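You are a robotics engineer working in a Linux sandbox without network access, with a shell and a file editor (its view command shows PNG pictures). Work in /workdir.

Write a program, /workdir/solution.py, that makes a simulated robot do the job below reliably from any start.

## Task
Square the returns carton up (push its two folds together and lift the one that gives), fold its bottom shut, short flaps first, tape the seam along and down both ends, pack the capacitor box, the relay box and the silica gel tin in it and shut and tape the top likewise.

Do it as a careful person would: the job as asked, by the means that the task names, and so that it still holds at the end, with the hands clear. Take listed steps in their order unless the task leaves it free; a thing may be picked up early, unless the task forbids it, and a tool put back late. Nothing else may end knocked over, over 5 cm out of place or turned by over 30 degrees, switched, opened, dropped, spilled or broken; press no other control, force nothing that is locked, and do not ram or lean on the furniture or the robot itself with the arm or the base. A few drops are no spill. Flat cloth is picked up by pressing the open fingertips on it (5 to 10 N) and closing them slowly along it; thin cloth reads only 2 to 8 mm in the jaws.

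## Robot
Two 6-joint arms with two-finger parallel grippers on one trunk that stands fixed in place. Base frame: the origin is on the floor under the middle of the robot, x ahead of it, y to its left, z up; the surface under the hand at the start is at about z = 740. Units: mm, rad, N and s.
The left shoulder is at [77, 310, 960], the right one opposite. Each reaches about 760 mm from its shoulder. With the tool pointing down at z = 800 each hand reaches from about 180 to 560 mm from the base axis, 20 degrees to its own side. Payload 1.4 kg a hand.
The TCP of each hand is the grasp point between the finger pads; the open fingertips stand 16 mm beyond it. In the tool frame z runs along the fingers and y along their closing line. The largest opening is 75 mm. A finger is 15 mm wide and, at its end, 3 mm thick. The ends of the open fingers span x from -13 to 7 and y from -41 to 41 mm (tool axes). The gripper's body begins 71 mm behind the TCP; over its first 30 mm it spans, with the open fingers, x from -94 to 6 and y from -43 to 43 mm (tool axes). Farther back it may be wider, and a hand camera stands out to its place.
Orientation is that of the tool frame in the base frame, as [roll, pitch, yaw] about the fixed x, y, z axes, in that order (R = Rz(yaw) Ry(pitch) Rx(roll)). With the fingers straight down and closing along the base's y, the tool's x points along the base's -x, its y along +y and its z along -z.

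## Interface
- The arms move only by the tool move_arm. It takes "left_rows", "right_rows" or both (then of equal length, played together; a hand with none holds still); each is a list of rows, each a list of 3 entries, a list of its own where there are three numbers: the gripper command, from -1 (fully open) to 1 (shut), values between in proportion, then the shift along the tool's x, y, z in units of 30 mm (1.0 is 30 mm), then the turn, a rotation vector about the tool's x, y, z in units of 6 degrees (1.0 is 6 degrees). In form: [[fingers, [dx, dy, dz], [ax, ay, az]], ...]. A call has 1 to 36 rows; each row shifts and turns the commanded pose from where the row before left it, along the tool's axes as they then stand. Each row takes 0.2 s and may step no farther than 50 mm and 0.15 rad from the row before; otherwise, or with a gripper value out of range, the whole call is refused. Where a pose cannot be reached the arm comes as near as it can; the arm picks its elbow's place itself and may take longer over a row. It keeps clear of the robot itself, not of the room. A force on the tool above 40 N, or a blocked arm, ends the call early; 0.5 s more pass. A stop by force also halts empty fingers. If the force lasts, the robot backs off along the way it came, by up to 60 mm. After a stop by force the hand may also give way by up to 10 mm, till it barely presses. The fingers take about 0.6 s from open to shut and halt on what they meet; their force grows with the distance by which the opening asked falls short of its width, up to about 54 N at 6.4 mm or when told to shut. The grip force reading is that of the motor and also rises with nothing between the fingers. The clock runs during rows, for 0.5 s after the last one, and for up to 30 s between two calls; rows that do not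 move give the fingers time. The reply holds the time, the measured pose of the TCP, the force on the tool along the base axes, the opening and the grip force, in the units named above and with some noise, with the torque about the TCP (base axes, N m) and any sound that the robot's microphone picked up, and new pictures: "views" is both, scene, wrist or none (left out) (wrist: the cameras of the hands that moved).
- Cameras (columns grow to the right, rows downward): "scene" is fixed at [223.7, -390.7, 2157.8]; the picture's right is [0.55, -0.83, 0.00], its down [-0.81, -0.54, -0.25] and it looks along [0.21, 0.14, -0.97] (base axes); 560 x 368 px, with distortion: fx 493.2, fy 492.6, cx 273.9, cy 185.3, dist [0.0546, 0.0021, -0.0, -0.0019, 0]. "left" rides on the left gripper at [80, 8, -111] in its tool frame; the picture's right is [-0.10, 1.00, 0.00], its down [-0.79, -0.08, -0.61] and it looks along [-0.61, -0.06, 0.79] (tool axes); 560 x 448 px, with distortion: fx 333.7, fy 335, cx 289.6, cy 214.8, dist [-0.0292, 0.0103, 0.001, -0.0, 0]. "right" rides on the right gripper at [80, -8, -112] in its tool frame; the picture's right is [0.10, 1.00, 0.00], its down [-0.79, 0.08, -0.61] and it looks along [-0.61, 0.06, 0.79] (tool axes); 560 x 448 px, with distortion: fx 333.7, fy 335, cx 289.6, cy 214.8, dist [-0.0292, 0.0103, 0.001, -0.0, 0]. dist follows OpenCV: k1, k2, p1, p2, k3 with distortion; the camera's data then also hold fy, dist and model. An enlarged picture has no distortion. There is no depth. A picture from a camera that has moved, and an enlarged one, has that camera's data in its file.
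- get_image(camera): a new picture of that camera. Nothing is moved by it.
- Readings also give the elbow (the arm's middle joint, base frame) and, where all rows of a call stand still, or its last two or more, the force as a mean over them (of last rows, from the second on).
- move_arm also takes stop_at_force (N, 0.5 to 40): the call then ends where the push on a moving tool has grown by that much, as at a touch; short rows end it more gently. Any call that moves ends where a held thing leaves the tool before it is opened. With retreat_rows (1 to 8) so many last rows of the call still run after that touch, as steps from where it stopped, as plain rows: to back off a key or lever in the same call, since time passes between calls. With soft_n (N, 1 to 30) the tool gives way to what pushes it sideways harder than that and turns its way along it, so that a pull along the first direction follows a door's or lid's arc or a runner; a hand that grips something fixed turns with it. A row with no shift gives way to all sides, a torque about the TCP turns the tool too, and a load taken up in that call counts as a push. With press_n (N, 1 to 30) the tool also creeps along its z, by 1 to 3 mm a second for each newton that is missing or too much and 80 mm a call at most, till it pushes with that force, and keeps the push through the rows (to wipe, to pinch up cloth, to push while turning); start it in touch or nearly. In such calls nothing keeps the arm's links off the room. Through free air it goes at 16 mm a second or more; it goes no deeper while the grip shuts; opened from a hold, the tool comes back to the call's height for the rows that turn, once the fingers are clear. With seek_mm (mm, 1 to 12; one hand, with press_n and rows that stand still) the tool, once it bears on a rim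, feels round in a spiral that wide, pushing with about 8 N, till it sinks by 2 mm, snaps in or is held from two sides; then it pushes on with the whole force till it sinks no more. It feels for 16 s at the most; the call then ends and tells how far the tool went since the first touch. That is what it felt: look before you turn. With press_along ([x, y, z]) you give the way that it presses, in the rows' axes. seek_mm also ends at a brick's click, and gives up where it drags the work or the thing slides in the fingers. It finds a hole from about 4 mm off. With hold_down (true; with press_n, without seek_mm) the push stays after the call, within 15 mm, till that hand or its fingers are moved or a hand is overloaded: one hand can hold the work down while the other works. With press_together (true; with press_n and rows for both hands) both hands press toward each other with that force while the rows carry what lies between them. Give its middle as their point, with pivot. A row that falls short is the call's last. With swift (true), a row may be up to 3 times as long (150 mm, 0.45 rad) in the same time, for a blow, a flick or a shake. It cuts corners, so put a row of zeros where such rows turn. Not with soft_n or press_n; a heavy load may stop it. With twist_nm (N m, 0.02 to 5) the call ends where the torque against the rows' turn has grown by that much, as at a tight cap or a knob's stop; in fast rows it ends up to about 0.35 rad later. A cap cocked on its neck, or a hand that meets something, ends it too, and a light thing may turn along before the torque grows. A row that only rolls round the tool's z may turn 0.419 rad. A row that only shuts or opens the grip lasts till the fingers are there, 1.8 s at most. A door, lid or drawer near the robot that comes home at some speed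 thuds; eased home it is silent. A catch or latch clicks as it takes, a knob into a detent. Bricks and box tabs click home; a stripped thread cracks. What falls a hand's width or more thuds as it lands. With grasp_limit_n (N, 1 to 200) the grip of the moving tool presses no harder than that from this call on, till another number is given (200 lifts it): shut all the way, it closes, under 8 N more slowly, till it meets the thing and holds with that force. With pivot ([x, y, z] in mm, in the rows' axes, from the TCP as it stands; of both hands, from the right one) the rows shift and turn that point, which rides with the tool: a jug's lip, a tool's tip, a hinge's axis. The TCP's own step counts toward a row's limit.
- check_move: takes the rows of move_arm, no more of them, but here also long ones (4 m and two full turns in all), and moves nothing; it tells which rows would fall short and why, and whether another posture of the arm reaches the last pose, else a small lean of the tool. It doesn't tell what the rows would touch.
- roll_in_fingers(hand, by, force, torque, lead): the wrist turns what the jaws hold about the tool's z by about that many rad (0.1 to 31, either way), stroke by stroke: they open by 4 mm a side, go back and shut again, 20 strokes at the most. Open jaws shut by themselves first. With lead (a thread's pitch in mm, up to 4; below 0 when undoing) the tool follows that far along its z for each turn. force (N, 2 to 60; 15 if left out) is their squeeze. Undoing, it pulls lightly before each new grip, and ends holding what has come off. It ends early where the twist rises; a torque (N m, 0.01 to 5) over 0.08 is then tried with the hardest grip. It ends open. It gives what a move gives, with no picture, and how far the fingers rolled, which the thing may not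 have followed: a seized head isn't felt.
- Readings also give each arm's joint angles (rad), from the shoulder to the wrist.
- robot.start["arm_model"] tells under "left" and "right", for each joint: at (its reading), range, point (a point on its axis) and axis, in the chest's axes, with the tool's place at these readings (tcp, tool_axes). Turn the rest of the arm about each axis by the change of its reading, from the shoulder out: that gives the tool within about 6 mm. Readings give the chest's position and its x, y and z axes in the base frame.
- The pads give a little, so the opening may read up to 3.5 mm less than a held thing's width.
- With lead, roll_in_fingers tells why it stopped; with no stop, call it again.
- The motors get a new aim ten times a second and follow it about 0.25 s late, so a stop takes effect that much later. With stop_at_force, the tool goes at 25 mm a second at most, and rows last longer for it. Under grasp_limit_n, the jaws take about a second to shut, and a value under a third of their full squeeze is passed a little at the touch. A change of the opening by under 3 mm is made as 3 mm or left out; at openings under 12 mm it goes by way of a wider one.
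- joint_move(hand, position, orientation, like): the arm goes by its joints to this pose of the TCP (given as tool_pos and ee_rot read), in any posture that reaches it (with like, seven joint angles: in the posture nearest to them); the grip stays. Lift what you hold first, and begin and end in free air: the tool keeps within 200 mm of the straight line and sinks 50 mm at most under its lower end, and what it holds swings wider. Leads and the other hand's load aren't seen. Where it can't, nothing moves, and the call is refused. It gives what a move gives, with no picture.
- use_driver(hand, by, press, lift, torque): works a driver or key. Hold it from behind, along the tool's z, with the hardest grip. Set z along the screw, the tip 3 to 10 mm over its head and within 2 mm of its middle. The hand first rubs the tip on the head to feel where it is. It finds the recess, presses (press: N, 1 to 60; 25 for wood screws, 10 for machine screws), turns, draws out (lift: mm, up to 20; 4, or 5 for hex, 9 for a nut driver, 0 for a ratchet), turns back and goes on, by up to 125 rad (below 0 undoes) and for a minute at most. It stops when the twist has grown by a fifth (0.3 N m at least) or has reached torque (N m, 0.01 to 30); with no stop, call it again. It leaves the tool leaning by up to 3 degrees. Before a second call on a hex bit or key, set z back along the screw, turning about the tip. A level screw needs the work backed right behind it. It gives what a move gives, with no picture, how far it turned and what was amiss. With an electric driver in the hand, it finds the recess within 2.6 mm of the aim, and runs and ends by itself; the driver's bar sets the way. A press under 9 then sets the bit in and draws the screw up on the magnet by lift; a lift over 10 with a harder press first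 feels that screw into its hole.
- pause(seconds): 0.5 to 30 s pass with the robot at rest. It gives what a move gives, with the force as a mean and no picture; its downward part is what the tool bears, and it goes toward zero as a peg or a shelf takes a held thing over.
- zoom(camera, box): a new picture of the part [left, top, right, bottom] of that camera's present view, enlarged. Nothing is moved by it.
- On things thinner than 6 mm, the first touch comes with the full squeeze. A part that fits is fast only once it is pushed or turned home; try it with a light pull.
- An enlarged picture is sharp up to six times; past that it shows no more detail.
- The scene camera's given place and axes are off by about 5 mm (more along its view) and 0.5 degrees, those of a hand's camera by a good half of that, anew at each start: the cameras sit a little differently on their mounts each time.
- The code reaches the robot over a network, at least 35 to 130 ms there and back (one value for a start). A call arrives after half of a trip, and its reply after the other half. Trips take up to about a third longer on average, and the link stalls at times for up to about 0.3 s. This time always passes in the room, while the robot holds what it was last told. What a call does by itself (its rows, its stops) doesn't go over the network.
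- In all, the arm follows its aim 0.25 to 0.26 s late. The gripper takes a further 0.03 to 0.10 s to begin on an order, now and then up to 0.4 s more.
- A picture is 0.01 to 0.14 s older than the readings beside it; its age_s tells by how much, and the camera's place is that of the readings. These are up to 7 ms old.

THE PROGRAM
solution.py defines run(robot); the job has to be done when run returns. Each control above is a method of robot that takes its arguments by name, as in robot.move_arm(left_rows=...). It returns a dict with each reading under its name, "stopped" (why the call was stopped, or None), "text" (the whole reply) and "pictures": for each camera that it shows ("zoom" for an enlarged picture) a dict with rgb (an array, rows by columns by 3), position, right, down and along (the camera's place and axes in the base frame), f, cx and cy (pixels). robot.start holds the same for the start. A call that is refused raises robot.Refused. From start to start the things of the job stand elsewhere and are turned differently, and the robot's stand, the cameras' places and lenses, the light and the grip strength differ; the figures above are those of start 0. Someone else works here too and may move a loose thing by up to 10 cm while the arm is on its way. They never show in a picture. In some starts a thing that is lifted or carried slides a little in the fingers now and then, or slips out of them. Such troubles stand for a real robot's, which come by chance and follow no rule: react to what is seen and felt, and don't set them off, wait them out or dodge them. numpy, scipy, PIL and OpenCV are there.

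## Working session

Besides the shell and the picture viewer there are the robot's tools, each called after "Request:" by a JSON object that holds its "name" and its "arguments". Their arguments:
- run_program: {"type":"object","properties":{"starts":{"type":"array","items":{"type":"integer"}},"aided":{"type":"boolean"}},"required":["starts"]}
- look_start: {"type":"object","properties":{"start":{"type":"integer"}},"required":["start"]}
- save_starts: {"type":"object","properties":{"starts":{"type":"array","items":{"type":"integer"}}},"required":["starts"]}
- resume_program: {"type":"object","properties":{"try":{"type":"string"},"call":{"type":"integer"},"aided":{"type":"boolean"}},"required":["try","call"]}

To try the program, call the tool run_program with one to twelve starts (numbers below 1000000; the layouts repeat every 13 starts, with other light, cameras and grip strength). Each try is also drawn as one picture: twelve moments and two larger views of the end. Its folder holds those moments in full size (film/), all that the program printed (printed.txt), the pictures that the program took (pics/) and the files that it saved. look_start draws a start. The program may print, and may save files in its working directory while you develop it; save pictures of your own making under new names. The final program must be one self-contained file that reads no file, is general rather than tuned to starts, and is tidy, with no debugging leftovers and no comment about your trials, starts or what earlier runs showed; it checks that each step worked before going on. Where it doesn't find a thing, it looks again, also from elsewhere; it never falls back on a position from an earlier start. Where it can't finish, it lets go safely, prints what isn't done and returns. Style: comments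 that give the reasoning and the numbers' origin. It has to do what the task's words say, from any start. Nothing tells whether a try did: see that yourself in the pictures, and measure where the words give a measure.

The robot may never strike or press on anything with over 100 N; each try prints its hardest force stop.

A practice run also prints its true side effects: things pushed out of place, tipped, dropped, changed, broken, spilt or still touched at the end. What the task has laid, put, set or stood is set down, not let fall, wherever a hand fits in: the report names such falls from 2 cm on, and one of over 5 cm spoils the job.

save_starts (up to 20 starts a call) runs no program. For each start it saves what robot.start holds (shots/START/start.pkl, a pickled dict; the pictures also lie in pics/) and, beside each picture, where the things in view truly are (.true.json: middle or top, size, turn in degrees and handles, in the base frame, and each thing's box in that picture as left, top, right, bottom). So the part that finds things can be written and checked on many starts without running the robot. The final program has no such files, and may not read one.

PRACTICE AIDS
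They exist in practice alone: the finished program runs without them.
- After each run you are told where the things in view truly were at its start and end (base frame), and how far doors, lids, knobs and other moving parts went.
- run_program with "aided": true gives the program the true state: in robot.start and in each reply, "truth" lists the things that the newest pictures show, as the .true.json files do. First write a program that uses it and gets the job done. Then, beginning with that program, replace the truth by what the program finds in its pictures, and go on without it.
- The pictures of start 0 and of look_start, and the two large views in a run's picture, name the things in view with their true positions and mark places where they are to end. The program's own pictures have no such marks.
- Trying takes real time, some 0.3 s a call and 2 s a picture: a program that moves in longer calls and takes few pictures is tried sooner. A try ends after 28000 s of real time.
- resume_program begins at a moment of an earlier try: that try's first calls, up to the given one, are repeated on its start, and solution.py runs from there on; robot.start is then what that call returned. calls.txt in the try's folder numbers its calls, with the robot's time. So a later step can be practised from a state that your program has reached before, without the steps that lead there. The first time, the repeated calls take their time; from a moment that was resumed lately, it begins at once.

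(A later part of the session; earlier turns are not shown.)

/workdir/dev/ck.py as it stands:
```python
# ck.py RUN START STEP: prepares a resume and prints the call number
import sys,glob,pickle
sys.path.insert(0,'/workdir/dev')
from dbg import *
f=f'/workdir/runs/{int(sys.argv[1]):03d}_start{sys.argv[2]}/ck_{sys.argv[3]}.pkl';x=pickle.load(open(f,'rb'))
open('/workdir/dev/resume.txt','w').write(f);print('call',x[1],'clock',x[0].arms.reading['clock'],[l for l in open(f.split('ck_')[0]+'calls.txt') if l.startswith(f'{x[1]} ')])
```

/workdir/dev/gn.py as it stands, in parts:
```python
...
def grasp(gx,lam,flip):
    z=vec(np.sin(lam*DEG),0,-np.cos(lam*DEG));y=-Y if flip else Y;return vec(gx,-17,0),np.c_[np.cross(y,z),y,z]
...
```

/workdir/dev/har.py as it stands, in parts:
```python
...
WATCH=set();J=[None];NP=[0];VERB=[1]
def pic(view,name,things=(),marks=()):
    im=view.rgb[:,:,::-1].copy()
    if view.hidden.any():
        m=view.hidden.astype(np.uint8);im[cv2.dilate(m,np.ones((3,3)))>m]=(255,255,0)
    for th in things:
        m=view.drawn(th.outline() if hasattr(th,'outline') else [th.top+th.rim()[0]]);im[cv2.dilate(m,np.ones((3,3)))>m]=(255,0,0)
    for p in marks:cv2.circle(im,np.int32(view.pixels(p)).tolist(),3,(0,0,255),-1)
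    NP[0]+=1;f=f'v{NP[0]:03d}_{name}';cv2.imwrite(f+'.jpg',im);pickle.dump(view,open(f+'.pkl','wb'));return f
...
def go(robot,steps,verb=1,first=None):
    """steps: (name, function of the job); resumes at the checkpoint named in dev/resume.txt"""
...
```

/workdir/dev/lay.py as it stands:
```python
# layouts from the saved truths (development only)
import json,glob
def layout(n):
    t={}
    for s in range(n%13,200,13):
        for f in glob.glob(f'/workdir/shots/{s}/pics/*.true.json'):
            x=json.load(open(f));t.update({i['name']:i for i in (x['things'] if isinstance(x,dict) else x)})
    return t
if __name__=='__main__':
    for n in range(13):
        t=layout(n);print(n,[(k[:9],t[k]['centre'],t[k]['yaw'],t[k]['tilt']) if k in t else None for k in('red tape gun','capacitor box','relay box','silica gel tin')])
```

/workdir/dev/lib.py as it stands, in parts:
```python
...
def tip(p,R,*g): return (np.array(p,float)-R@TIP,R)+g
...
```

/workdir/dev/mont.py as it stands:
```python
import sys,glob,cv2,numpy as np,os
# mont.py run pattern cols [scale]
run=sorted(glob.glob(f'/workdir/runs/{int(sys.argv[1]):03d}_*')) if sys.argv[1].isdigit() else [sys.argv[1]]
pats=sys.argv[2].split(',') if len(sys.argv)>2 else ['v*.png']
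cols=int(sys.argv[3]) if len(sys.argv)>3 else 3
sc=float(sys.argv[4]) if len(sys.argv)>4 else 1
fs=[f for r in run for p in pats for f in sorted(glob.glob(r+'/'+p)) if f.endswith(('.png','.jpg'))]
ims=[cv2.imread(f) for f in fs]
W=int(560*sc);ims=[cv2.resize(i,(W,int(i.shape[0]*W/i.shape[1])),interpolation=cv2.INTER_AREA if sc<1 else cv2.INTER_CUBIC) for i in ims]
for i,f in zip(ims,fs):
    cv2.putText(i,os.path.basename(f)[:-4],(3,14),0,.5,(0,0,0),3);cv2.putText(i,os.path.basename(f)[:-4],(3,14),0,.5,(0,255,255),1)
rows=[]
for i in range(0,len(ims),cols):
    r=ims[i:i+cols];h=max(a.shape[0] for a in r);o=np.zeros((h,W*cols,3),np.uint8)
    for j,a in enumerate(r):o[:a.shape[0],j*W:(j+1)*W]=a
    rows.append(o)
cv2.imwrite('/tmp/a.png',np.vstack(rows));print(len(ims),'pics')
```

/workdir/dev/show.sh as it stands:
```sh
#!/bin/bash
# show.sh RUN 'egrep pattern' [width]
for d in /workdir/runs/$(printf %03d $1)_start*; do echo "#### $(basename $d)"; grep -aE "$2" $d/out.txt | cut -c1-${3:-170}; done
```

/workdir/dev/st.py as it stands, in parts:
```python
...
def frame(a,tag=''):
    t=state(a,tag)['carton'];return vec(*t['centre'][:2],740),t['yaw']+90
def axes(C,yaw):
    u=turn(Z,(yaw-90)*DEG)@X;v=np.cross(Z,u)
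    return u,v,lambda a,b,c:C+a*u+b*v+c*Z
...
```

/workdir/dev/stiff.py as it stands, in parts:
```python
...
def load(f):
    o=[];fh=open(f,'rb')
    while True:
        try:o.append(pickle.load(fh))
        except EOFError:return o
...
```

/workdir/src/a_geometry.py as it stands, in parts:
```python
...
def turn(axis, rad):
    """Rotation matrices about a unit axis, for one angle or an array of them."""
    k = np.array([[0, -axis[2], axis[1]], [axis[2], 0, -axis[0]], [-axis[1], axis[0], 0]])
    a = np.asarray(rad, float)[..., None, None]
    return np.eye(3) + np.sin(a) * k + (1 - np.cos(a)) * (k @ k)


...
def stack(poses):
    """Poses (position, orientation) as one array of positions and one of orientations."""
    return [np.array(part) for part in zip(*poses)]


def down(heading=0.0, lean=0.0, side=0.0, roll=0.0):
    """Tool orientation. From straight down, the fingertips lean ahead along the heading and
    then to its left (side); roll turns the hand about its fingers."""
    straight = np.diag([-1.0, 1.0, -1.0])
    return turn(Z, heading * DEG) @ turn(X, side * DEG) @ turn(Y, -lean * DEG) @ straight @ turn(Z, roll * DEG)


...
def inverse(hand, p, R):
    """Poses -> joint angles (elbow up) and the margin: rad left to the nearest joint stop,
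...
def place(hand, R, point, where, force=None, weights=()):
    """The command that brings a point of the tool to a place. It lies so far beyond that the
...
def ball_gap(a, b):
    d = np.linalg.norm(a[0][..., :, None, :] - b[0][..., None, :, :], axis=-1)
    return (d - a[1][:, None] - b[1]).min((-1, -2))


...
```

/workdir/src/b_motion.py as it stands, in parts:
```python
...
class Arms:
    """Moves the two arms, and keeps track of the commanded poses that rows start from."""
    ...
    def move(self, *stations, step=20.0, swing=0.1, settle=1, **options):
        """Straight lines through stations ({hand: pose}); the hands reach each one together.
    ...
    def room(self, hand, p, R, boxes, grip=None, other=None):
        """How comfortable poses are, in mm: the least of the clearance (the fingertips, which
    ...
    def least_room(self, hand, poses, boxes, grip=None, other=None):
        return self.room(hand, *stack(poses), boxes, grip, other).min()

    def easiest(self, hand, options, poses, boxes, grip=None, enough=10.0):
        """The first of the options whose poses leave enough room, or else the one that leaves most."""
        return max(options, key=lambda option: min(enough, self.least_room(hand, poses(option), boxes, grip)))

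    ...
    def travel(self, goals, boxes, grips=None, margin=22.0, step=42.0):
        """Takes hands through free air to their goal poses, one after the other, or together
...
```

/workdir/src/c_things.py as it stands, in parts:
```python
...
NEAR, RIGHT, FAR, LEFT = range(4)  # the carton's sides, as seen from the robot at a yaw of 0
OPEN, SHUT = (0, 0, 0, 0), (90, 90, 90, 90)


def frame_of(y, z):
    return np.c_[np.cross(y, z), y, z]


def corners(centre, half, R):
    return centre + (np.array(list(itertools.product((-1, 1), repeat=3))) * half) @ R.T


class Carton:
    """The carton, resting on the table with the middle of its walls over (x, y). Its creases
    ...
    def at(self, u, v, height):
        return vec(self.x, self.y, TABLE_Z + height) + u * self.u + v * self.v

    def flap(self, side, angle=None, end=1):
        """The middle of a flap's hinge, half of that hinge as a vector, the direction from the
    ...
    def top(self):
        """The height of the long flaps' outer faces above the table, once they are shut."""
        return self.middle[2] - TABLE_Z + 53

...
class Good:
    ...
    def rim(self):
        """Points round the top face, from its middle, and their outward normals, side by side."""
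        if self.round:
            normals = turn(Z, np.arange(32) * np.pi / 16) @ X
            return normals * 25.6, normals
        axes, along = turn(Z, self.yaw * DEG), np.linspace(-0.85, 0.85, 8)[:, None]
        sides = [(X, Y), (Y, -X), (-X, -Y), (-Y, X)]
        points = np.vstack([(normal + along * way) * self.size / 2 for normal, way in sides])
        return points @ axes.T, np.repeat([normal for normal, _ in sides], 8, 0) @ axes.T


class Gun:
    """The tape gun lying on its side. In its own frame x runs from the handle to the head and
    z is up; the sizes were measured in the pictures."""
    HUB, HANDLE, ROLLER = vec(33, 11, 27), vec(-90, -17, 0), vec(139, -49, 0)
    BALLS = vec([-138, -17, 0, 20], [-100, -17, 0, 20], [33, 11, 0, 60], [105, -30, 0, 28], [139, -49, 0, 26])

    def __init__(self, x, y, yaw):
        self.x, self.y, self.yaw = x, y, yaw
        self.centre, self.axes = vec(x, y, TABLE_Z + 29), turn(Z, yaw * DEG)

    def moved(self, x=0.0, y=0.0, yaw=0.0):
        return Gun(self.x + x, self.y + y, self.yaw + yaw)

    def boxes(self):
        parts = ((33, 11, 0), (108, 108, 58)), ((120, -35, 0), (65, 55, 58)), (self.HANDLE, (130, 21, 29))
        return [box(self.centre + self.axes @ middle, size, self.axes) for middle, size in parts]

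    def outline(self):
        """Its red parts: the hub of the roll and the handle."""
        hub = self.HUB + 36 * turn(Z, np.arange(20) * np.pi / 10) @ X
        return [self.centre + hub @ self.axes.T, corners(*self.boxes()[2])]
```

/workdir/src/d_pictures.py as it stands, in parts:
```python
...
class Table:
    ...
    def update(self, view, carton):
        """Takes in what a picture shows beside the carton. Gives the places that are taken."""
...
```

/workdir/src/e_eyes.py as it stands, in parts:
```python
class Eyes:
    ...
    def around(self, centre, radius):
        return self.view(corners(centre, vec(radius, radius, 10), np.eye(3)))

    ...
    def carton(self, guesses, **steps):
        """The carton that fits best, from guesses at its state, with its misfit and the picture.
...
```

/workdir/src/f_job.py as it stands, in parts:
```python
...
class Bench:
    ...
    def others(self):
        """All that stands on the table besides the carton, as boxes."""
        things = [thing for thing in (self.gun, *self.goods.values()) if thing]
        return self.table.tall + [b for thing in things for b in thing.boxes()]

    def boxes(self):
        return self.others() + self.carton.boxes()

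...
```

```bash
cd /workdir; dev/show.sh 56 '^==|look t|FAIL|\|  *(stop|.*reach)|WARN|DONE|T end' 150
```

```text
#### 056_start16
== survey call=0 t=0
== rep call=14 t=25
== square call=15 t=25
  look t=45 C(531,-218,y35,p0,s2)
  look t=75 C(433,-229,y2,p0,s2)
  look t=96 C(430,-198,y2,p0,s-7)
WARN hits left -10 ball 35 row 0 of 14
  look t=125 C(417,-198,y2,p0,s2)
  look t=156 C(415,-201,y2,p0,s2)
  look t=187 C(407,-200,y2,p0,s2)
WARN hits left -1 ball 20 row 27 of 28
WARN hits left -1 ball 20 row 0 of 16
WARN hits left -3 ball 20 row 9 of 10
   | left hand out of reach, approached as far as the arm can: row 28 (row 28: joint 4 at its end (1 is at the shoulder); short by 15.0 mm and 0.105 r
FAILED square Trouble('an arm was stopped on its way')
   T end [ 398 -125  742] y2 t0 mid=[ 398. -125.]
#### 056_start17
== survey call=0 t=0
== rep call=16 t=29
== square call=17 t=29
  look t=54 C(434,-320,y-3,p0,s2)
  look t=78 C(439,-287,y-4,p0,s2)
  look t=104 C(478,-342,y0,p0,s2)
  look t=126 C(481,-309,y2,p0,s-2)
  look t=155 C(450,-343,y1,p0,s2)
  look t=177 C(453,-316,y2,p0,s-1)
  look t=202 C(451,-302,y2,p0,s2)
  look t=232 C(444,-339,y0,p0,s2)
  look t=254 C(447,-309,y1,p0,s-1)
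  look t=279 C(447,-289,y1,p0,s2)
  look t=305 C(447,-338,y-0,p0,s2)
  look t=327 C(451,-306,y1,p0,s-1)
FAILED square Trouble("the carton's fold did not give")
   T end [ 455 -229  742] y0 t0 mid=[ 455. -314.]
#### 056_start25
== survey call=0 t=0
== rep call=14 t=24
== square call=15 t=24
  look t=49 C(442,-244,y1,p0,s2)
  look t=100 C(439,-197,y2,p0,s64)
== stand call=46 t=100
   | right hand out of reach, approached as far as the arm can: row 1 (row 1: the arm can't take that pose from this posture; short by 0.0 mm and 0.10
  look t=133 C(512,-157,y-2,p90,s61)
== fold call=57 t=133
  look t=148 C(505,-157,y15,p90,s61)
  look t=170 C(489,-155,y31,p90,s61)
  look t=193 C(452,-165,y50,p90,s61)
  look t=212 C(452,-166,y50,p90,s61)
WARN reach right 0.01 [-14.2  62.6  38.   87.6  31.9  73.4]
FAILED fold Trouble('the carton is not in the shape that it should have')
   T end [ 361 -235  876] y72 t90 mid=[ 429. -182.] LW=55
#### 056_start6
== survey call=0 t=0
WARN hits left -7 ball 15 row 0 of 22
== rep call=14 t=26
== square call=15 t=26
  look t=52 C(454,-134,y1,p0,s2)
  look t=104 C(450,-76,y1,p0,s69)
== stand call=46 t=104
  look t=136 C(438,-179,y-9,p90,s63)
== fold call=59 t=136
   | stopped in row 31 (right hand): the force on the tool passed its limit at 46 N (the readings are from after the stop); the commanded pose is now 
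   | stopped in row 5 (right hand): the force on the tool passed its limit at 49 N (the readings are from after the stop); the commanded pose is now t
FAILED fold Trouble('the carton is not in the shape that it should have')
   T end [448  33 876] y2 t90 mid=[535.  30.] LW=86 RBF=7
```

```bash
cd /workdir; grep -aA1 -E '^  lift_fold' runs/056_start17/out.txt | grep -v '^--' | head -12 | cut -c1-130;  echo; grep -aA1 -E '^  lift_fold' runs/056_start6/out.txt | grep -v '^--' | cut -c1-130; sed -n '/== stand/,$p' runs/056_start6/out.txt | cut -c1-150 | head -24;  sed -n '/== stand/,/== fold/p' runs/056_start25/out.txt | cut -c1-150
```

```text
  lift_fold:196 t=121 | l [ 465 -151  771] e=[1 1 0] F=[-1  1  0] | r [ 485 -535  742] e=[  0 -18   3] F=[-1 -5  5]
   T  [ 486 -243  742] y1 t0 mid=[ 487. -328.]
  lift_fold:212 t=123 | l [ 477 -130  804] e=[ 0 -1  0] F=[ 2 -1 -1] | r [ 480 -557  782] e=[-1  0 -3] F=[ 0 -1 -1]
   T  [ 486 -235  742] y1 t0 mid=[ 487. -320.]
  lift_fold:196 t=172 | l [ 440 -152  766] e=[2 0 1] F=[-2  1  0] | r [ 460 -538  742] e=[  2 -20   4] F=[-2 -6  6]
   T  [ 455 -246  742] y1 t0 mid=[ 456. -331.]
  lift_fold:212 t=174 | l [ 449 -132  797] e=[ 0 -3  0] F=[ 4 -3 -2] | r [ 454 -561  783] e=[ 0  0 -2] F=[-1  1  0]
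   T  [ 456 -239  742] y1 t0 mid=[ 457. -324.]
  lift_fold:196 t=249 | l [ 436 -148  770] e=[1 1 0] F=[0 0 0] | r [ 450 -533  742] e=[  1 -17   4] F=[ 0 -4  4]
   T  [ 450 -240  742] y1 t0 mid=[ 451. -325.]
  lift_fold:212 t=251 | l [ 445 -126  802] e=[ 1 -1  0] F=[ 2 -1  0] | r [ 445 -556  783] e=[-1  0 -1] F=[-2  2 -1]
   T  [ 451 -233  742] y1 t0 mid=[ 452. -318.]

  lift_fold:196 t=67 | l [446  70 744] e=[ 1 13 -7] F=[-1  8  3] | r [ 460 -338  742] e=[  1 -28   1] F=[ -1 -10   1]
   T  [449 -47 742] y1 t0 mid=[ 450. -132.]
  lift_fold:201 t=73 | l [443  69 745] e=[  6  37 -21] F=[ 3 23  9] | r [ 463 -326  765] e=[  8 -75  -3] F=[  2 -27   2]
   T  [448 -45 742] y2 t0 mid=[ 451. -129.] LW=10
  lift_fold:202 t=77 | l [444  74 742] e=[-3 10 -2] F=[-2  7  6] | r [ 459 -298  845] e=[  0 -20   2] F=[ 3 -7  3]
   T  [447 -44 742] y1 t0 mid=[ 448. -111.] LW=38
  lift_fold:206 t=83 | l [444  76 742] e=[-5  5  3] F=[-1  8  6] | r [454 -93 886] e=[ -1 -10   1] F=[-2 -4  0]
   T  [447 -53 746] y1 t2 mid=[446. -10.] LW=120
  lift_fold:208 t=99 | l [446  72 742] e=[-2  2  1] F=[1 4 3] | r [ 458 -208  897] e=[ 0 -1  0] F=[1 0 0]
   T  [447 -49 742] y1 t0 mid=[447. -64.] LW=80
  lift_fold:209 t=102 | l [448  90 766] e=[0 0 0] F=[ 1  0 -1] | r [ 458 -278  906] e=[-1  0 -2] F=[ 1  0 -1]
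   T  [447 -50 742] y1 t0 mid=[448. -85.] LW=66
== stand call=46 t=104
   grip right (0, 0, 1) 27.577278014926776 [ 440. -160.  876.]
   fit v012_fit C(450,-76,y1,p0,s69) 0.009
  take_flap:220 t=119 | r [ 351 -107  902] e=[ 0 -1  0] F=[-2 -1  1] w=56.6
  take_flap:221 t=123 | r [ 352 -107  906] e=[ 1 -1  4] F=[0 0 1] w=3.1
  stand_up:260 t=128 | r [ 498 -184  985] e=[3 2 5] F=[-1 -1  3] w=3.1
  leave_flap:228 t=130 | r [ 496 -185  981] e=[2 1 1] F=[-1 -1  0] w=30.0
  leave_flap:229 t=132 | r [ 473 -186 1032] e=[ 1  0 -1] F=[1 0 0] w=30.0
   fit v013_fit C(438,-179,y-9,p90,s63) 0.124
   fit v014_fit C(438,-179,y-9,p90,s62) 0.155
   fit v015_fit C(438,-179,y-9,p90,s63) 0.111
  look t=136 C(438,-179,y-9,p90,s63)
   T  [ 363 -134  876] y-10 t90 mid=[ 434. -184.] LW=64
== fold call=59 t=136
   fit v016_fit C(438,-178,y-9,p90,s63) 0.104
   | stopped in row 31 (right hand): the force on the tool passed its limit at 46 N (the readings are from after the stop); the commanded pose is now 
  fold_short_flaps:287 STOP t=185 | l [ 462 -121  944] e=[0 0 0] F=[-3  4  7] | r [ 447 -252  929] e=[0 0 0] F=[-5 -6 13]
   T  KBF=-5 KTF=5 [ 411 -151  876] y-49 t90 mid=[ 497. -160.] FBF=-10 LW=134 RBF=16
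   | stopped in row 5 (right hand): the force on the tool passed its limit at 49 N (the readings are from after the stop); the commanded pose is now t
  fold_short_flaps:289 STOP t=207 | l [ 474 -125  947] e=[0 0 0] F=[-1  0  7] | r [ 455 -248  926] e=[0 0 0] F=[-2 -7 14]
   T  KBF=-5 KTF=6 [ 419 -146  876] y-50 t90 mid=[ 504. -157.] FBF=-8 LW=133 RBF=14
   fit v017_fit C(423,111,y4,p90,s17) 1.346
   fit v018_fit C(538,28,y3,p90,s84) 0.470
   fit v019_fit C(538,32,y2,p90,s87) 0.466
== stand call=46 t=100
   grip right (0, -15, 1) 9.677199319360286 [ 440. -160.  876.]
   fit v012_fit C(438,-196,y2,p0,s64) 0.017
  take_flap:220 t=116 | r [ 341 -237  899] e=[0 1 3] F=[-1 -1 -1] w=56.6
  take_flap:221 t=120 | r [ 341 -239  901] e=[ 0 -1  4] F=[-1  0  2] w=3.1
  stand_up:260 t=126 | r [ 502 -189  988] e=[7 1 7] F=[ 0 -2  7] w=3.1
   | right hand out of reach, approached as far as the arm can: row 1 (row 1: the arm can't take that pose from this posture; short by 0.0 mm and 0.10
  leave_flap:228 t=127 | r [ 507 -190  993] e=[0 0 0] F=[-1 -2  0] w=30.1
  leave_flap:229 t=129 | r [ 472 -175 1028] e=[-10   0 -15] F=[ 2  0 -1] w=30.1
   fit v013_fit C(512,-157,y-2,p90,s61) 0.092
  look t=133 C(512,-157,y-2,p90,s61)
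   T  [ 441 -114  876] y-1 t90 mid=[ 517. -155.] LW=62
== fold call=57 t=133
```

```bash
cd /workdir; sed -n '/== square/,$p' runs/056_start16/out.txt | grep -av '   T\|fit' | sed 's/array//g' | cut -c1-150 | head -36
```

```text
== square call=15 t=25
  shove C(440,-245,y0,p0,s2) -> C(440,-245,y-0,p0,s2) [(([-208.,    0.,    2.]), ([ 0.2,  0.4, -0.9])), (([208.,   0.,   2.]), ([ 0.1,  0.4, -0.9]))]
  land:88 STOP t=34 | l [399 -30 745] e=[0 0 0] F=[0 1 0]
  land:88 STOP t=36 | r [ 665 -399  761] e=[0 0 0] F=[ 3  0 -1]
  shove:133 t=39 | l [412 -53 750] e=[-8 11 -4] F=[-3  3  1] | r [ 654 -368  763] e=[10 -9  8] F=[ 0 -2  2]
  shove:144 t=41 | l [397 -27 776] e=[ 0 -1 -1] F=[ 1 -2 -1] | r [ 667 -402  796] e=[0 0 4] F=[-2  1  0]
  look t=45 C(531,-218,y35,p0,s2)
  shove C(440,-245,y0,p0,s2) -> C(440,-245,y0,p0,s2) [(([-208.,    0.,    2.]), ([ 0.2,  0.4, -0.9])), (([208.,   0.,   2.]), ([ 0.1,  0.4, -0.9]))]
  land:88 STOP t=56 | l [402 -30 745] e=[0 0 0] F=[0 1 1]
  land:88 STOP t=59 | r [ 660 -408  752] e=[0 0 0] F=[0 0 1]
  shove:133 t=62 | l [411 -48 749] e=[-10  17  -6] F=[-3  5  0] | r [ 655 -389  754] e=[ 14 -24   9] F=[ 6 -8 -2]
  shove:136 t=68 | l [427 -33 744] e=[ -7  28 -10] F=[-2  8  2] | r [ 450 -447  757] e=[  7 -18  10] F=[ 1 -7  0]
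  shove:143 t=70 | l [428 -33 743] e=[-18  33 -10] F=[-7 11 10] | r [ 447 -449  757] e=[  9 -14   9] F=[ 2 -4  1]
  shove:144 t=72 | l [453 -20 775] e=[ 0 -1 -1] F=[ 2 -1 -1] | r [ 434 -482  782] e=[-2  1 -1] F=[0 0 0]
  look t=75 C(433,-229,y2,p0,s2)
  land:88 STOP t=84 | l [426  -2 749] e=[0 0 0] F=[ 2 -1  2]
  land:88 STOP t=87 | r [ 440 -459  743] e=[0 0 0] F=[0 1 2]
  lift_fold:196 t=90 | l [424 -36 758] e=[1 0 0] F=[-1  1  1] | r [ 441 -427  742] e=[  0 -22   2] F=[-2 -7  7]
  lift_fold:212 t=93 | l [427 -14 791] e=[0 0 1] F=[ 2 -2 -1] | r [ 439 -448  783] e=[-2  1 -1] F=[ 0  0 -1]
  look t=96 C(430,-198,y2,p0,s-7)
  shove C(440,-245,y0,p0,s2) -> C(440,-245,y-0,p0,s2) [(([   0., -139.,    2.]), ([ 0.4,  0.2, -0.9])), (([  0., 139.,   2.]), ([ 0. ,  0.1, -1. ]))]
  land:88 t=112 | l [ 272 -205  738] e=[-1  0 25] F=[0 1 1]
  land:88 STOP t=113 | r [ 590 -192  758] e=[0 0 0] F=[ 1  0 -1]
WARN hits left -10 ball 35 row 0 of 14
  shove:133 t=117 | l [ 322 -201  768] e=[-1 -1 25] F=[0 2 0] | r [ 552 -196  755] e=[ 3 -2  1] F=[2 1 0]
  shove:144 t=120 | l [ 268 -205  794] e=[-1  0 24] F=[ 0 -1 -1] | r [ 595 -196  790] e=[ 0 -2  0] F=[-4  0  0]
  look t=125 C(417,-198,y2,p0,s2)
  shove C(440,-245,y0,p0,s2) -> C(440,-245,y-0,p0,s2) [(([   0., -139.,    2.]), ([ 0.4, -0.1, -0.9])), (([  0., 139.,   2.]), ([ 0. ,  0.1, -1. ]))]
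  land:88 t=140 | l [ 257 -205  740] e=[-1  0 27] F=[0 0 1]
  land:88 STOP t=143 | r [ 575 -194  746] e=[0 0 0] F=[2 0 2]
  shove:133 t=147 | l [ 305 -199  773] e=[-2 -1 27] F=[0 0 1] | r [ 552 -190  744] e=[17  1  3] F=[7 0 2]
  shove:144 t=149 | l [ 252 -205  797] e=[-2  0 25] F=[ 1 -1 -1] | r [ 579 -190  777] e=[0 1 0] F=[-2  0  1]
  look t=156 C(415,-201,y2,p0,s2)
  shove C(440,-245,y0,p0,s2) -> C(440,-245,y0,p0,s2) [(([   0., -139.,    2.]), ([ 0.4, -0.1, -0.9])), (([  0., 139.,   2.]), ([ 0. ,  0.1, -1. ]))]
  land:88 t=171 | l [ 254 -207  741] e=[-2  0 28] F=[0 2 1]
  land:88 STOP t=174 | r [ 574 -192  746] e=[0 0 0] F=[0 0 0]
```

```bash
cd /workdir; python3 dev/ck.py 56 6 fold; cat > solution.py <<'E'
import sys; sys.path.insert(0,'/workdir/dev')
from har import *
def snap(j,tag='s',r=200):
    pic(j.eyes.around(j.carton.at(0,0,180),r),tag)
def short(self):
    arms=self.arms
    square, tips = self.carton.but(skew=90), vec(-10, 0, 14)
    def pose(hand, heading, lean, tilt, angle, off=3.0):
        hinge, _, out, normal = square.flap(LEFT if hand == "left" else RIGHT, angle)
        R = turn(square.u, tilt * DEG * (1 - angle / 170)) @ down(square.yaw - heading * SIDE[hand], lean)
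        return place(hand, R, tips, hinge + 66 * out - off * normal - 17 * SIDE[hand] * square.v)
    ways = {h: arms.easiest(h, itertools.product((90,80,70,60),(28, 36, 45), (8, 15, 22)), lambda o: [
        pose(h, *o, 0, 55), pose(h, *o, 60), pose(h, *o, 65, 30), pose(h, *o, 125)], self.others(), -1) for h in HANDS}
    print(ways)
    def poses(angle, off=3.0):
        return {h: pose(h, *ways[h], angle, off) for h in HANDS}
    arms.travel(poses(0, 55), self.boxes(), dict(left=-1, right=-1))
    for a,o in((0,25),(0,3),(10,3),(20,3),(30,3),(45,3)):
        arms.move(poses(a,o),step=7);snap(self)
def run(robot):
    WATCH.update(['short'])
    go(robot,[('fold',short)])
E
```

```text
call 59 clock 135.8 ['59 171.9 s check_move\n']
```

Request:
{"name": "resume_program", "arguments": {"try": "056_start6", "call": 59, "aided": true}}

```text
start 6: the program ran to its end; ended at 186 s after 20 calls; force stops 0; side effects: w carton left bottom is still touched; w carton right bottom is still touched; w carton front bottom is still touched; picture: runs/057_start6/film.png
truly, at the start (base frame, mm): returns carton middle [491.0, -7.0, 742.0], turned -85.0 degrees; capacitor box middle [599.0, 328.0, 769.0], turned -21.0 degrees; returns carton inside top [446.0, -11.0, 828.0], turned -85.0 degrees; relay box middle [494.0, 263.0, 766.0], turned -79.0 degrees; silica gel tin middle [611.0, 190.0, 769.0], turned -178.0 degrees; returns carton front bottom flap middle [397.0, -15.0, 742.0], turned to 0.0 degrees (shut 90.0, open 0.0); returns carton left bottom flap middle [398.0, 21.0, 749.0], turned to 0.0 degrees (shut 90.0, open 0.0); returns carton back bottom flap middle [412.0, -184.0, 752.0], turned to 0.0 degrees (shut 90.0, open 0.0);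 returns carton left wall middle [488.0, 28.0, 749.0], turned to 2.0 degrees (shut 90.0, open 0.0); returns carton back wall middle [505.0, -176.0, 752.0], turned to 178.0 degrees (shut 90.0, open 0.0); returns carton left top flap middle [578.0, 36.0, 749.0], turned to 0.0 degrees (shut 90.0, open 0.0); returns carton front top flap middle [584.0, 1.0, 742.0], turned to 0.0 degrees (shut 90.0, open 0.0); returns board middle [492.0, 263.0, 744.0], turned -79.0 degrees; returns carton back top flap middle [599.0, -168.0, 752.0], turned to 0.0 degrees (shut 90.0, open 0.0)
truly, at the end (base frame, mm): returns carton middle [348.0, -177.0, 876.0], turned -101.0 degrees; capacitor box middle [599.0, 328.0, 769.0], turned -21.0 degrees; returns carton inside top [433.0, -194.0, 921.0], turned -101.0 degrees; relay box middle [494.0, 263.0, 766.0], turned -79.0 degrees; silica gel tin middle [611.0, 190.0, 769.0], turned -178.0 degrees; returns carton left bottom flap middle [458.0, -74.0, 964.0], turned to 18.4 degrees (shut 90.0, open 0.0); returns carton right bottom flap middle [412.0, -273.0, 958.0], turned to 36.6 degrees (shut 90.0, open 0.0); returns carton left wall middle [459.0, -60.0, 876.0], turned to 99.7 degrees (shut 90.0, open 0.0); returns carton right wall middle [412.0, -299.0, 876.0], turned to 99.7 degrees (shut 90.0, open 0.0); returns carton back bottom flap middle [523.0, -182.0, 970.0], turned to -1.1 degrees (shut 90.0, open 0.0); returns carton front bottom flap middle [345.0, -176.0, 970.0], turned to -4.9 degrees (shut 90.0, open 0.0); returns carton back wall middle [522.0, -182.0, 876.0], turned to 80.3 degrees (shut 90.0, open 0.0); returns carton left top flap middle [459.0, -60.0, 787.0], turned to -0.0 degrees (shut 90.0, open 0.0);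 returns carton right top flap middle [412.0, -299.0, 787.0], turned to 0.0 degrees (shut 90.0, open 0.0); returns carton back top flap middle [522.0, -182.0, 783.0], turned to 0.2 degrees (shut 90.0, open 0.0); returns carton front top flap middle [349.0, -177.0, 783.0], turned to 1.0 degrees (shut 90.0, open 0.0)
truly, parts that move: returns carton front bottom flap turns from 90 (shut) to 0 (open) degrees: 0 at the start, -4.9 to 0.2 on the way, -4.9 at the end; returns carton left bottom flap turns from 90 (shut) to 0 (open) degrees: 0 at the start, 0 to 18.4 on the way, 18.4 at the end; returns carton back bottom flap turns from 90 (shut) to 0 (open) degrees: 0 at the start, -10.4 to 11.2 on the way, -1.1 at the end; returns carton left wall turns from 90 (shut) to 0 (open) degrees: 2 at the start, 2 to 120.6 on the way, 99.7 at the end; returns carton back wall turns from 90 (shut) to 0 (open) degrees: 178 at the start, 59.4 to 178 on the way, 80.3 at the end; returns carton left top flap turns from 90 (shut) to 0 (open) degrees: 0 at the start, -0.1 to 0 on the way, -0 at the end; returns carton front top flap turns from 90 (shut) to 0 (open) degrees: 0 at the start, 0 to 5.4 on the way, 1 at the end; returns carton back top flap turns from 90 (shut) to 0 (open) degrees: 0 at the start, 0 to 0.2 on the way, 0.2 at the end
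```

```bash
cd /workdir; cut -c1-150 runs/057_start6/out.txt; python3 dev/mont.py 57 'v*.jpg' 3 0.7
```

```text
resumed /workdir/runs/056_start6/ck_fold.pkl 171.9 135.8
== fold call=59 t=136
{'left': (90, 36, 22), 'right': (90, 28, 8)}
  short:19 t=179 | l [447 -26 985] e=[-1  1  1] F=[-2  2 -1] | r [ 432 -333  984] e=[ 0 -2  0] F=[ 2 -1  2]
   T  [ 359 -140  876] y-11 t90 mid=[ 436. -180.] LW=73
  short:19 t=180 | l [443 -46 985] e=[-2  2  1] F=[-3  2  1] | r [ 436 -312  984] e=[ 1 -2  0] F=[ 2 -2  2]
   T  [ 352 -159  876] y-12 t90 mid=[ 436. -180.] LW=88 RBF=4
  short:19 t=182 | l [442 -57 984] e=[0 3 1] F=[-2  4  0] | r [ 437 -302  984] e=[ 0 -3  0] F=[ 0 -3  1]
   T  [ 351 -166  876] y-12 t90 mid=[ 437. -179.] LBF=6 LW=94 RBF=8
  short:19 t=183 | l [443 -61 979] e=[ 2  9 -1] F=[2 3 1] | r [ 438 -294  981] e=[-1 -6  0] F=[-4 -3 -1]
   T  [ 350 -167  876] y-11 t90 mid=[ 436. -177.] LBF=9 LW=94 RBF=14
  short:19 t=185 | l [441 -66 973] e=[ 2 15 -3] F=[-1  9  2] | r [ 439 -289  977] e=[ -1 -11   0] F=[-1 -5  2]
   T  [ 349 -171  876] y-11 t90 mid=[ 436. -176.] LBF=13 LW=98 RBF=18
  short:19 t=186 | l [439 -71 960] e=[ 2 23 -5] F=[-1 11  2] | r [ 441 -279  966] e=[ -1 -15   0] F=[ 0 -8  5]
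   T  [ 348 -177  876] y-11 t90 mid=[ 435. -179.] FBF=-5 LBF=18 LW=100 RBF=37
DONE t=186
   T end [ 348 -177  876] y-11 t90 mid=[ 435. -179.] FBF=-5 LBF=18 LW=100 RBF=37
6 pics
```

View /tmp/a.png

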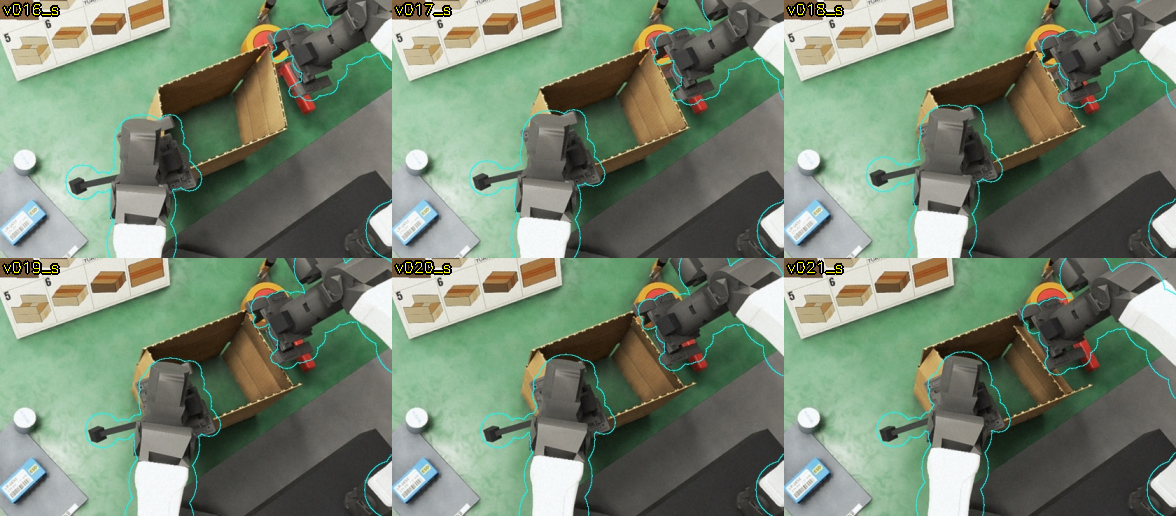

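```bash
cd /workdir; ls runs/049_start6/v*.png; python3 dev/mont.py 49 'v01*.png,v04*.png,v02*.png,v06*.png' 2 0.95; cut -c1-140 runs/049_start6/out.txt | grep -av roller | head -30
```

```text
runs/049_start6/v01_s.png
runs/049_start6/v02_w.png
runs/049_start6/v03_w.png
runs/049_start6/v04_s.png
runs/049_start6/v05_w.png
runs/049_start6/v06_w.png
4 pics
   S left off KBF=90 ton=[ 365 -154  876] y-85 t90 FBF=90 LBF=90 LW=89
   | heard: rip, rip
top t=370 | l [470 315 842] e=[-1 -1  1] F=[-1 -1  0] | r [ 456  -50 1142] e=[-1  0  1] F=[-1 -2  1] w=21.8
   S  KBF=90 ton=[ 365 -154  876] y-85 t90 FBF=90 LBF=90 LW=89
   | heard: rip, rip, rip, rip
top t=377 | l [470 315 842] e=[ 0 -1  1] F=[-1 -1  1] | r [ 438  108 1084] e=[ 1 -2 -2] F=[ 0 -2  0] w=21.8
   S  KBF=90 ton=[ 365 -154  876] y-85 t90 FBF=90 LBF=90 LW=89
edge t=380 | l [470 315 842] e=[ 0 -1  1] F=[-1  0  0] | r [ 432  167 1075] e=[ 0  3 -7] F=[-2 -2 -4] w=21.8
   S  KBF=90 ton=[ 365 -154  876] y-85 t90 FBF=90 LBF=90 LW=89
out t=384 | l [470 315 842] e=[ 0 -1  1] F=[-1 -1  0] | r [ 430  192 1017] e=[ 0  3 -7] F=[-1 -2 -4] w=21.8
   S  KBF=90 ton=[ 365 -154  876] y-85 t90 FBF=90 LBF=90 LW=89 RBF=90
wall t=386 | l [470 315 842] e=[ 0 -1  1] F=[-1 -1  0] | r [ 433  167 1015] e=[ 0  3 -8] F=[ 0  2 -4] w=21.8
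   S  KBF=90 ton=[ 365 -154  876] y-85 t90 FBF=90 LBF=90 LW=89 RBF=90
wall t=388 | l [470 315 842] e=[ 0 -1  1] F=[ 0 -1  0] | r [433 154 998] e=[-1  4 -8] F=[ 1  3 -5] w=21.8
   S  KBF=90 ton=[ 366 -167  876] y-84 t90 FBF=90 LBF=90 LW=89 RBF=90
fast t=389 | l [470 315 842] e=[ 0 -1  1] F=[-1  0  1] | r [436 128 982] e=[-1  3 -8] F=[ 1  3 -4] w=21.8
   S  KBF=90 ton=[ 368 -195  876] y-83 t90 FBF=90 LBF=90 LW=89 RBF=90
fast t=391 | l [470 315 842] e=[ 0 -1  1] F=[-1 -1  0] | r [438 103 967] e=[-1  3 -8] F=[ 0  2 -5] w=21.8
   S  KBF=90 ton=[ 370 -221  876] y-82 t90 FBF=90 LBF=90 LW=89 RBF=90
   | heard: snap
away t=396 | l [470 315 842] e=[ 0 -1  1] F=[ 0 -1  0] | r [ 434  149 1070] e=[ 0  3 -7] F=[ 0 -1 -5] w=21.8
   S  KBF=90 ton=[ 370 -221  876] y-82 t90 FBF=90 LBF=90 LW=89
away t=403 | l [470 315 842] e=[ 0 -1  1] F=[0 0 0] | r [ 437  112 1225] e=[ 0  3 -9] F=[ 0 -1 -5] w=21.8
   S  KBF=90 ton=[ 370 -221  876] y-82 t90 FBF=90 LBF=90 LW=89
```

View /tmp/a.png

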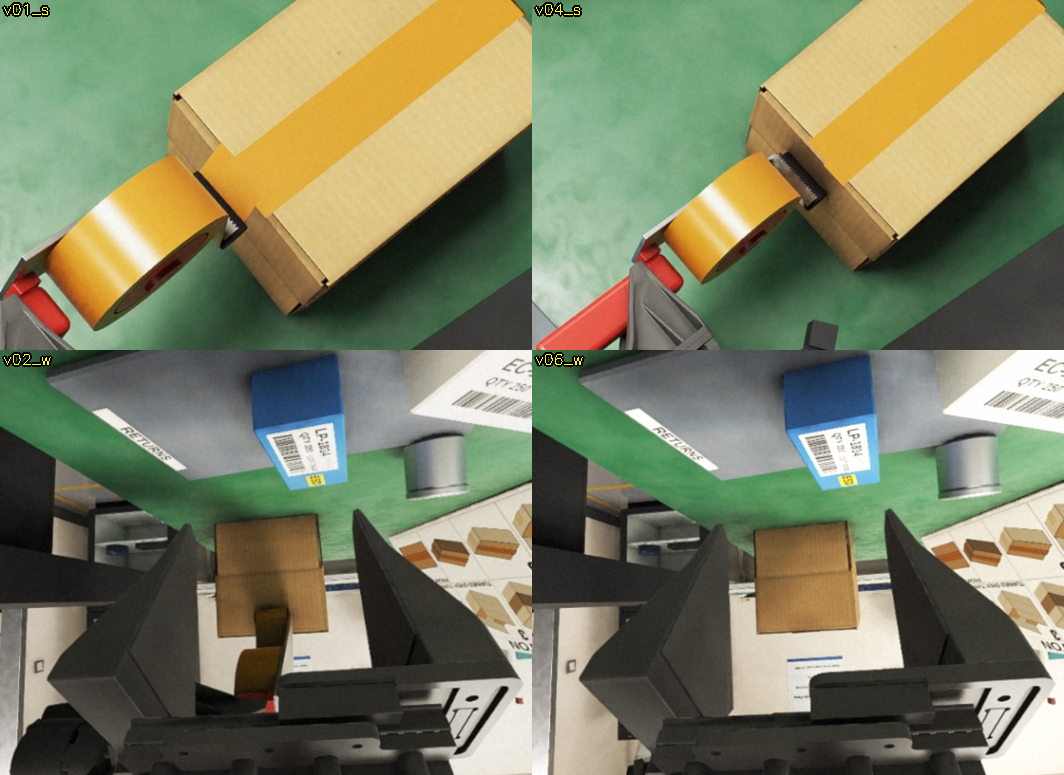

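```bash
cd /workdir; python3 - <<'E'
p='src/c_things.py';s=open(p).read()
a=s.index('class Gun:')
s=s[:a]+'''class Gun:
    """The tape gun. In its own frame x runs from the handle to the head and z is up as it lies
    on its side; the sizes were measured in the pictures."""
    HUB, HANDLE, ROLLER = vec(33, 11, 27), vec(-90, -17, 0), vec(139, -49, 0)
    BALLS = vec([-138, -17, 0, 20], [-100, -17, 0, 20], [33, 11, 0, 58], [105, -30, 0, 28], [139, -49, 0, 26])

    def __init__(self, x, y, yaw):
        self.x, self.y, self.yaw = x, y, yaw
        self.centre, self.axes = vec(x, y, TABLE_Z + 29), turn(Z, yaw * DEG)

    def moved(self, x=0.0, y=0.0, yaw=0.0):
        return Gun(self.x + x, self.y + y, self.yaw + yaw)

    def boxes(self):
        parts = ((33, 11, 0), (108, 108, 58)), ((120, -35, 0), (65, 55, 58)), (self.HANDLE, (130, 21, 29))
        return [box(self.centre + self.axes @ middle, size, self.axes) for middle, size in parts]

    def outline(self):
        """Its red parts: the hub of the roll and the handle."""
        return [self.centre + (self.HUB + 36 * CIRCLE) @ self.axes.T, corners(*self.boxes()[2])]

    def pose(self, grasp, up=0.0):
        return self.centre + self.axes @ grasp.at + up * Z, self.axes @ grasp.axes


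class Grasp:
    """The hand on the gun's handle, in the gun's frame. The fingers are tilted toward the head;
    facing is 1 with the hand's camera toward the head, and -1 the other way round."""

    def __init__(self, tilt, facing):
        self.at, self.axes = vec(-62, -17, -2), frame_of(-facing * Y, turn(Y, -tilt * DEG) @ -Z)

    def in_tool(self, points):
        return (points - self.at) @ self.axes

    def balls(self):
        return np.c_[self.in_tool(Gun.BALLS[:, :3]), Gun.BALLS[:, 3]]


class HeldGun:
    """The gun in the hand: where its frame stands, for fitting it to a picture."""

    def __init__(self, centre, axes):
        self.centre, self.axes = centre, axes

    def moved(self, along=0.0, aside=0.0, swing=0.0):
        return HeldGun(self.centre + self.axes @ vec(along, 0, aside), self.axes @ turn(Y, swing * DEG))

    def outline(self):
        """The roll of tape, 108 mm across and 50 wide, and the handle."""
        roll = np.vstack([Gun.HUB * vec(1, 1, 0) + 54 * CIRCLE + side * Z for side in (-25, 25)])
        return [self.centre + part @ self.axes.T for part in (roll, corners(*box(Gun.HANDLE, (130, 21, 29))))]
'''
s=s.replace("OPEN, SHUT = (0, 0, 0, 0), (90, 90, 90, 90)\n","OPEN, SHUT = (0, 0, 0, 0), (90, 90, 90, 90)\nCIRCLE = turn(Z, np.arange(32) * np.pi / 16) @ X\n")
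s=s.replace('''            normals = turn(Z, np.arange(32) * np.pi / 16) @ X
            return normals * 25.6, normals''','''            return 25.6 * CIRCLE, CIRCLE''')
open(p,'w').write(s)
E
cat > /tmp/t.py <<'E'
import sys;sys.path.insert(0,'/workdir/dev')
from dbg import *
class Rb:start=pickle.load(open('/workdir/shots/6/start.pkl','rb'))
arms=Arms(Rb)
def rp(c,g,u,h,psi,fu=0,fz=0):
    R=c.frame@turn(Y,-psi*DEG)@np.c_[-Z,X,-Y]@g.axes
    return place('right',R,g.in_tool(Gun.ROLLER),c.at(u,0,c.top()+h),-fu*c.u-fz*Z,[(g.in_tool(vec(15,-8,0)),4),(vec(-44,0,-70),4)])
for under in(OPEN,SHUT):
 for x,y in((440,-160),(470,-160),(440,-210),(470,-210),(410,-190)):
  o=f'{x},{y}:'
  for yaw in(0,10,20,30,40,50):
    c=Carton(x,y,yaw,flaps=SHUT,under=under);best=[]
    for tilt in (10,20,30):
        g=Grasp(tilt,1);arms.load['right']=g.balls()[:2]
        S=[(175,-58,8),(134,-58,8,5),(110,25,8),(10,12,10,0,8)];E=[(-50,12,30,0,8),(-112,12,55,0,8),(-150,0,55),(-134,-62,55,-5),(-225,-30,45)]
        P=[rp(c,g,*s) for s in S+E];r=arms.room('right',*stack(P),c.boxes(),1)
        B=arms.balls('right',inverse('right',*stack(P))[0],1);Bs=(B[0][:4],B[1]);Be=(B[0][3:],B[1])
        def left(p,grip,Bx):return min(arms.least_room('left',[p],c.boxes(),grip)+8,ball_gap(Bx,arms.balls('left',inverse('left',*p)[0],grip)).min())
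        h1=max((left(tip('left',down(yaw-90,l),c.at(-95,0,c.top()+4),-13*Z),-1,Bs),l) for l in(45,55,62))
        h2=max((left(tip('left',down(yaw+hd,l),c.at(uu,58,c.top()+4),-13*Z),1,Be),hd,l,uu) for hd in(-105,-120,-135,-150) for l in(35,50,65) for uu in(-60,-30,0))
        best.append((min(r.min(),h1[0],h2[0]),tilt,r.min(),r.argmin(),h1[0],h2[0],h2[1:]))
    b=max(best);o+=f' y{yaw}[{b[1]} r{b[2]:.0f}@{b[3]} {b[4]:.0f} {b[5]:.0f}]'
  print(o,b[6])
E
python3 /tmp/t.py
```

```text
440,-160: y0[20 r-4@5 23 -32] y10[30 r-4@5 23 -33] y20[30 r-4@8 24 -35] y30[30 r20@8 24 -7] y40[30 r28@2 25 13] y50[10 r4@8 24 23] (-135, 35, -60)
470,-160: y0[20 r-4@5 22 -30] y10[30 r-4@5 22 -30] y20[30 r-4@8 23 -34] y30[20 r39@7 23 -9] y40[30 r19@2 24 7] y50[20 r25@2 24 21] (-120, 35, -60)
440,-210: y0[30 r-7@6 22 -27] y10[30 r-4@8 22 -30] y20[20 r26@7 22 -23] y30[30 r24@7 24 4] y40[30 r24@2 24 13] y50[10 r14@8 23 20] (-105, 35, -60)
470,-210: y0[30 r-4@5 19 -28] y10[30 r-4@8 21 -28] y20[30 r12@8 22 -26] y30[30 r26@2 23 5] y40[30 r16@2 23 8] y50[20 r20@2 23 13] (-105, 35, -60)
410,-190: y0[20 r-4@6 23 -30] y10[30 r-8@6 23 -33] y20[20 r18@7 24 -22] y30[30 r18@7 24 4] y40[30 r6@8 24 13] y50[10 r-24@8 24 22] (-135, 35, -60)
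440,-160: y0[20 r-4@6 24 -35] y10[30 r-4@6 25 -38] y20[10 r37@7 25 -28] y30[10 r47@7 26 4] y40[10 r29@8 27 18] y50[10 r4@8 26 23] (-150, 35, -60)
470,-160: y0[30 r-4@5 23 -36] y10[30 r-4@6 24 -37] y20[10 r44@7 25 -31] y30[10 r48@7 25 -5] y40[10 r31@7 27 13] y50[30 r26@8 26 22] (-135, 35, -60)
440,-210: y0[30 r-4@6 23 -28] y10[10 r31@7 24 -42] y20[10 r41@7 24 -18] y30[10 r38@7 26 5] y40[30 r31@7 26 21] y50[10 r6@7 25 21] (-135, 35, -60)
470,-210: y0[30 r-4@7 22 -26] y10[10 r37@7 23 -39] y20[20 r33@7 24 -27] y30[20 r43@7 25 -5] y40[30 r40@7 25 11] y50[30 r29@8 25 20] (-120, 35, -60)
410,-190: y0[30 r-15@6 24 -37] y10[10 r23@7 25 -45] y20[10 r32@7 25 -8] y30[20 r26@7 26 9] y40[30 r6@8 27 22] y50[10 r-25@8 26 23] (-150, 35, -60)
```

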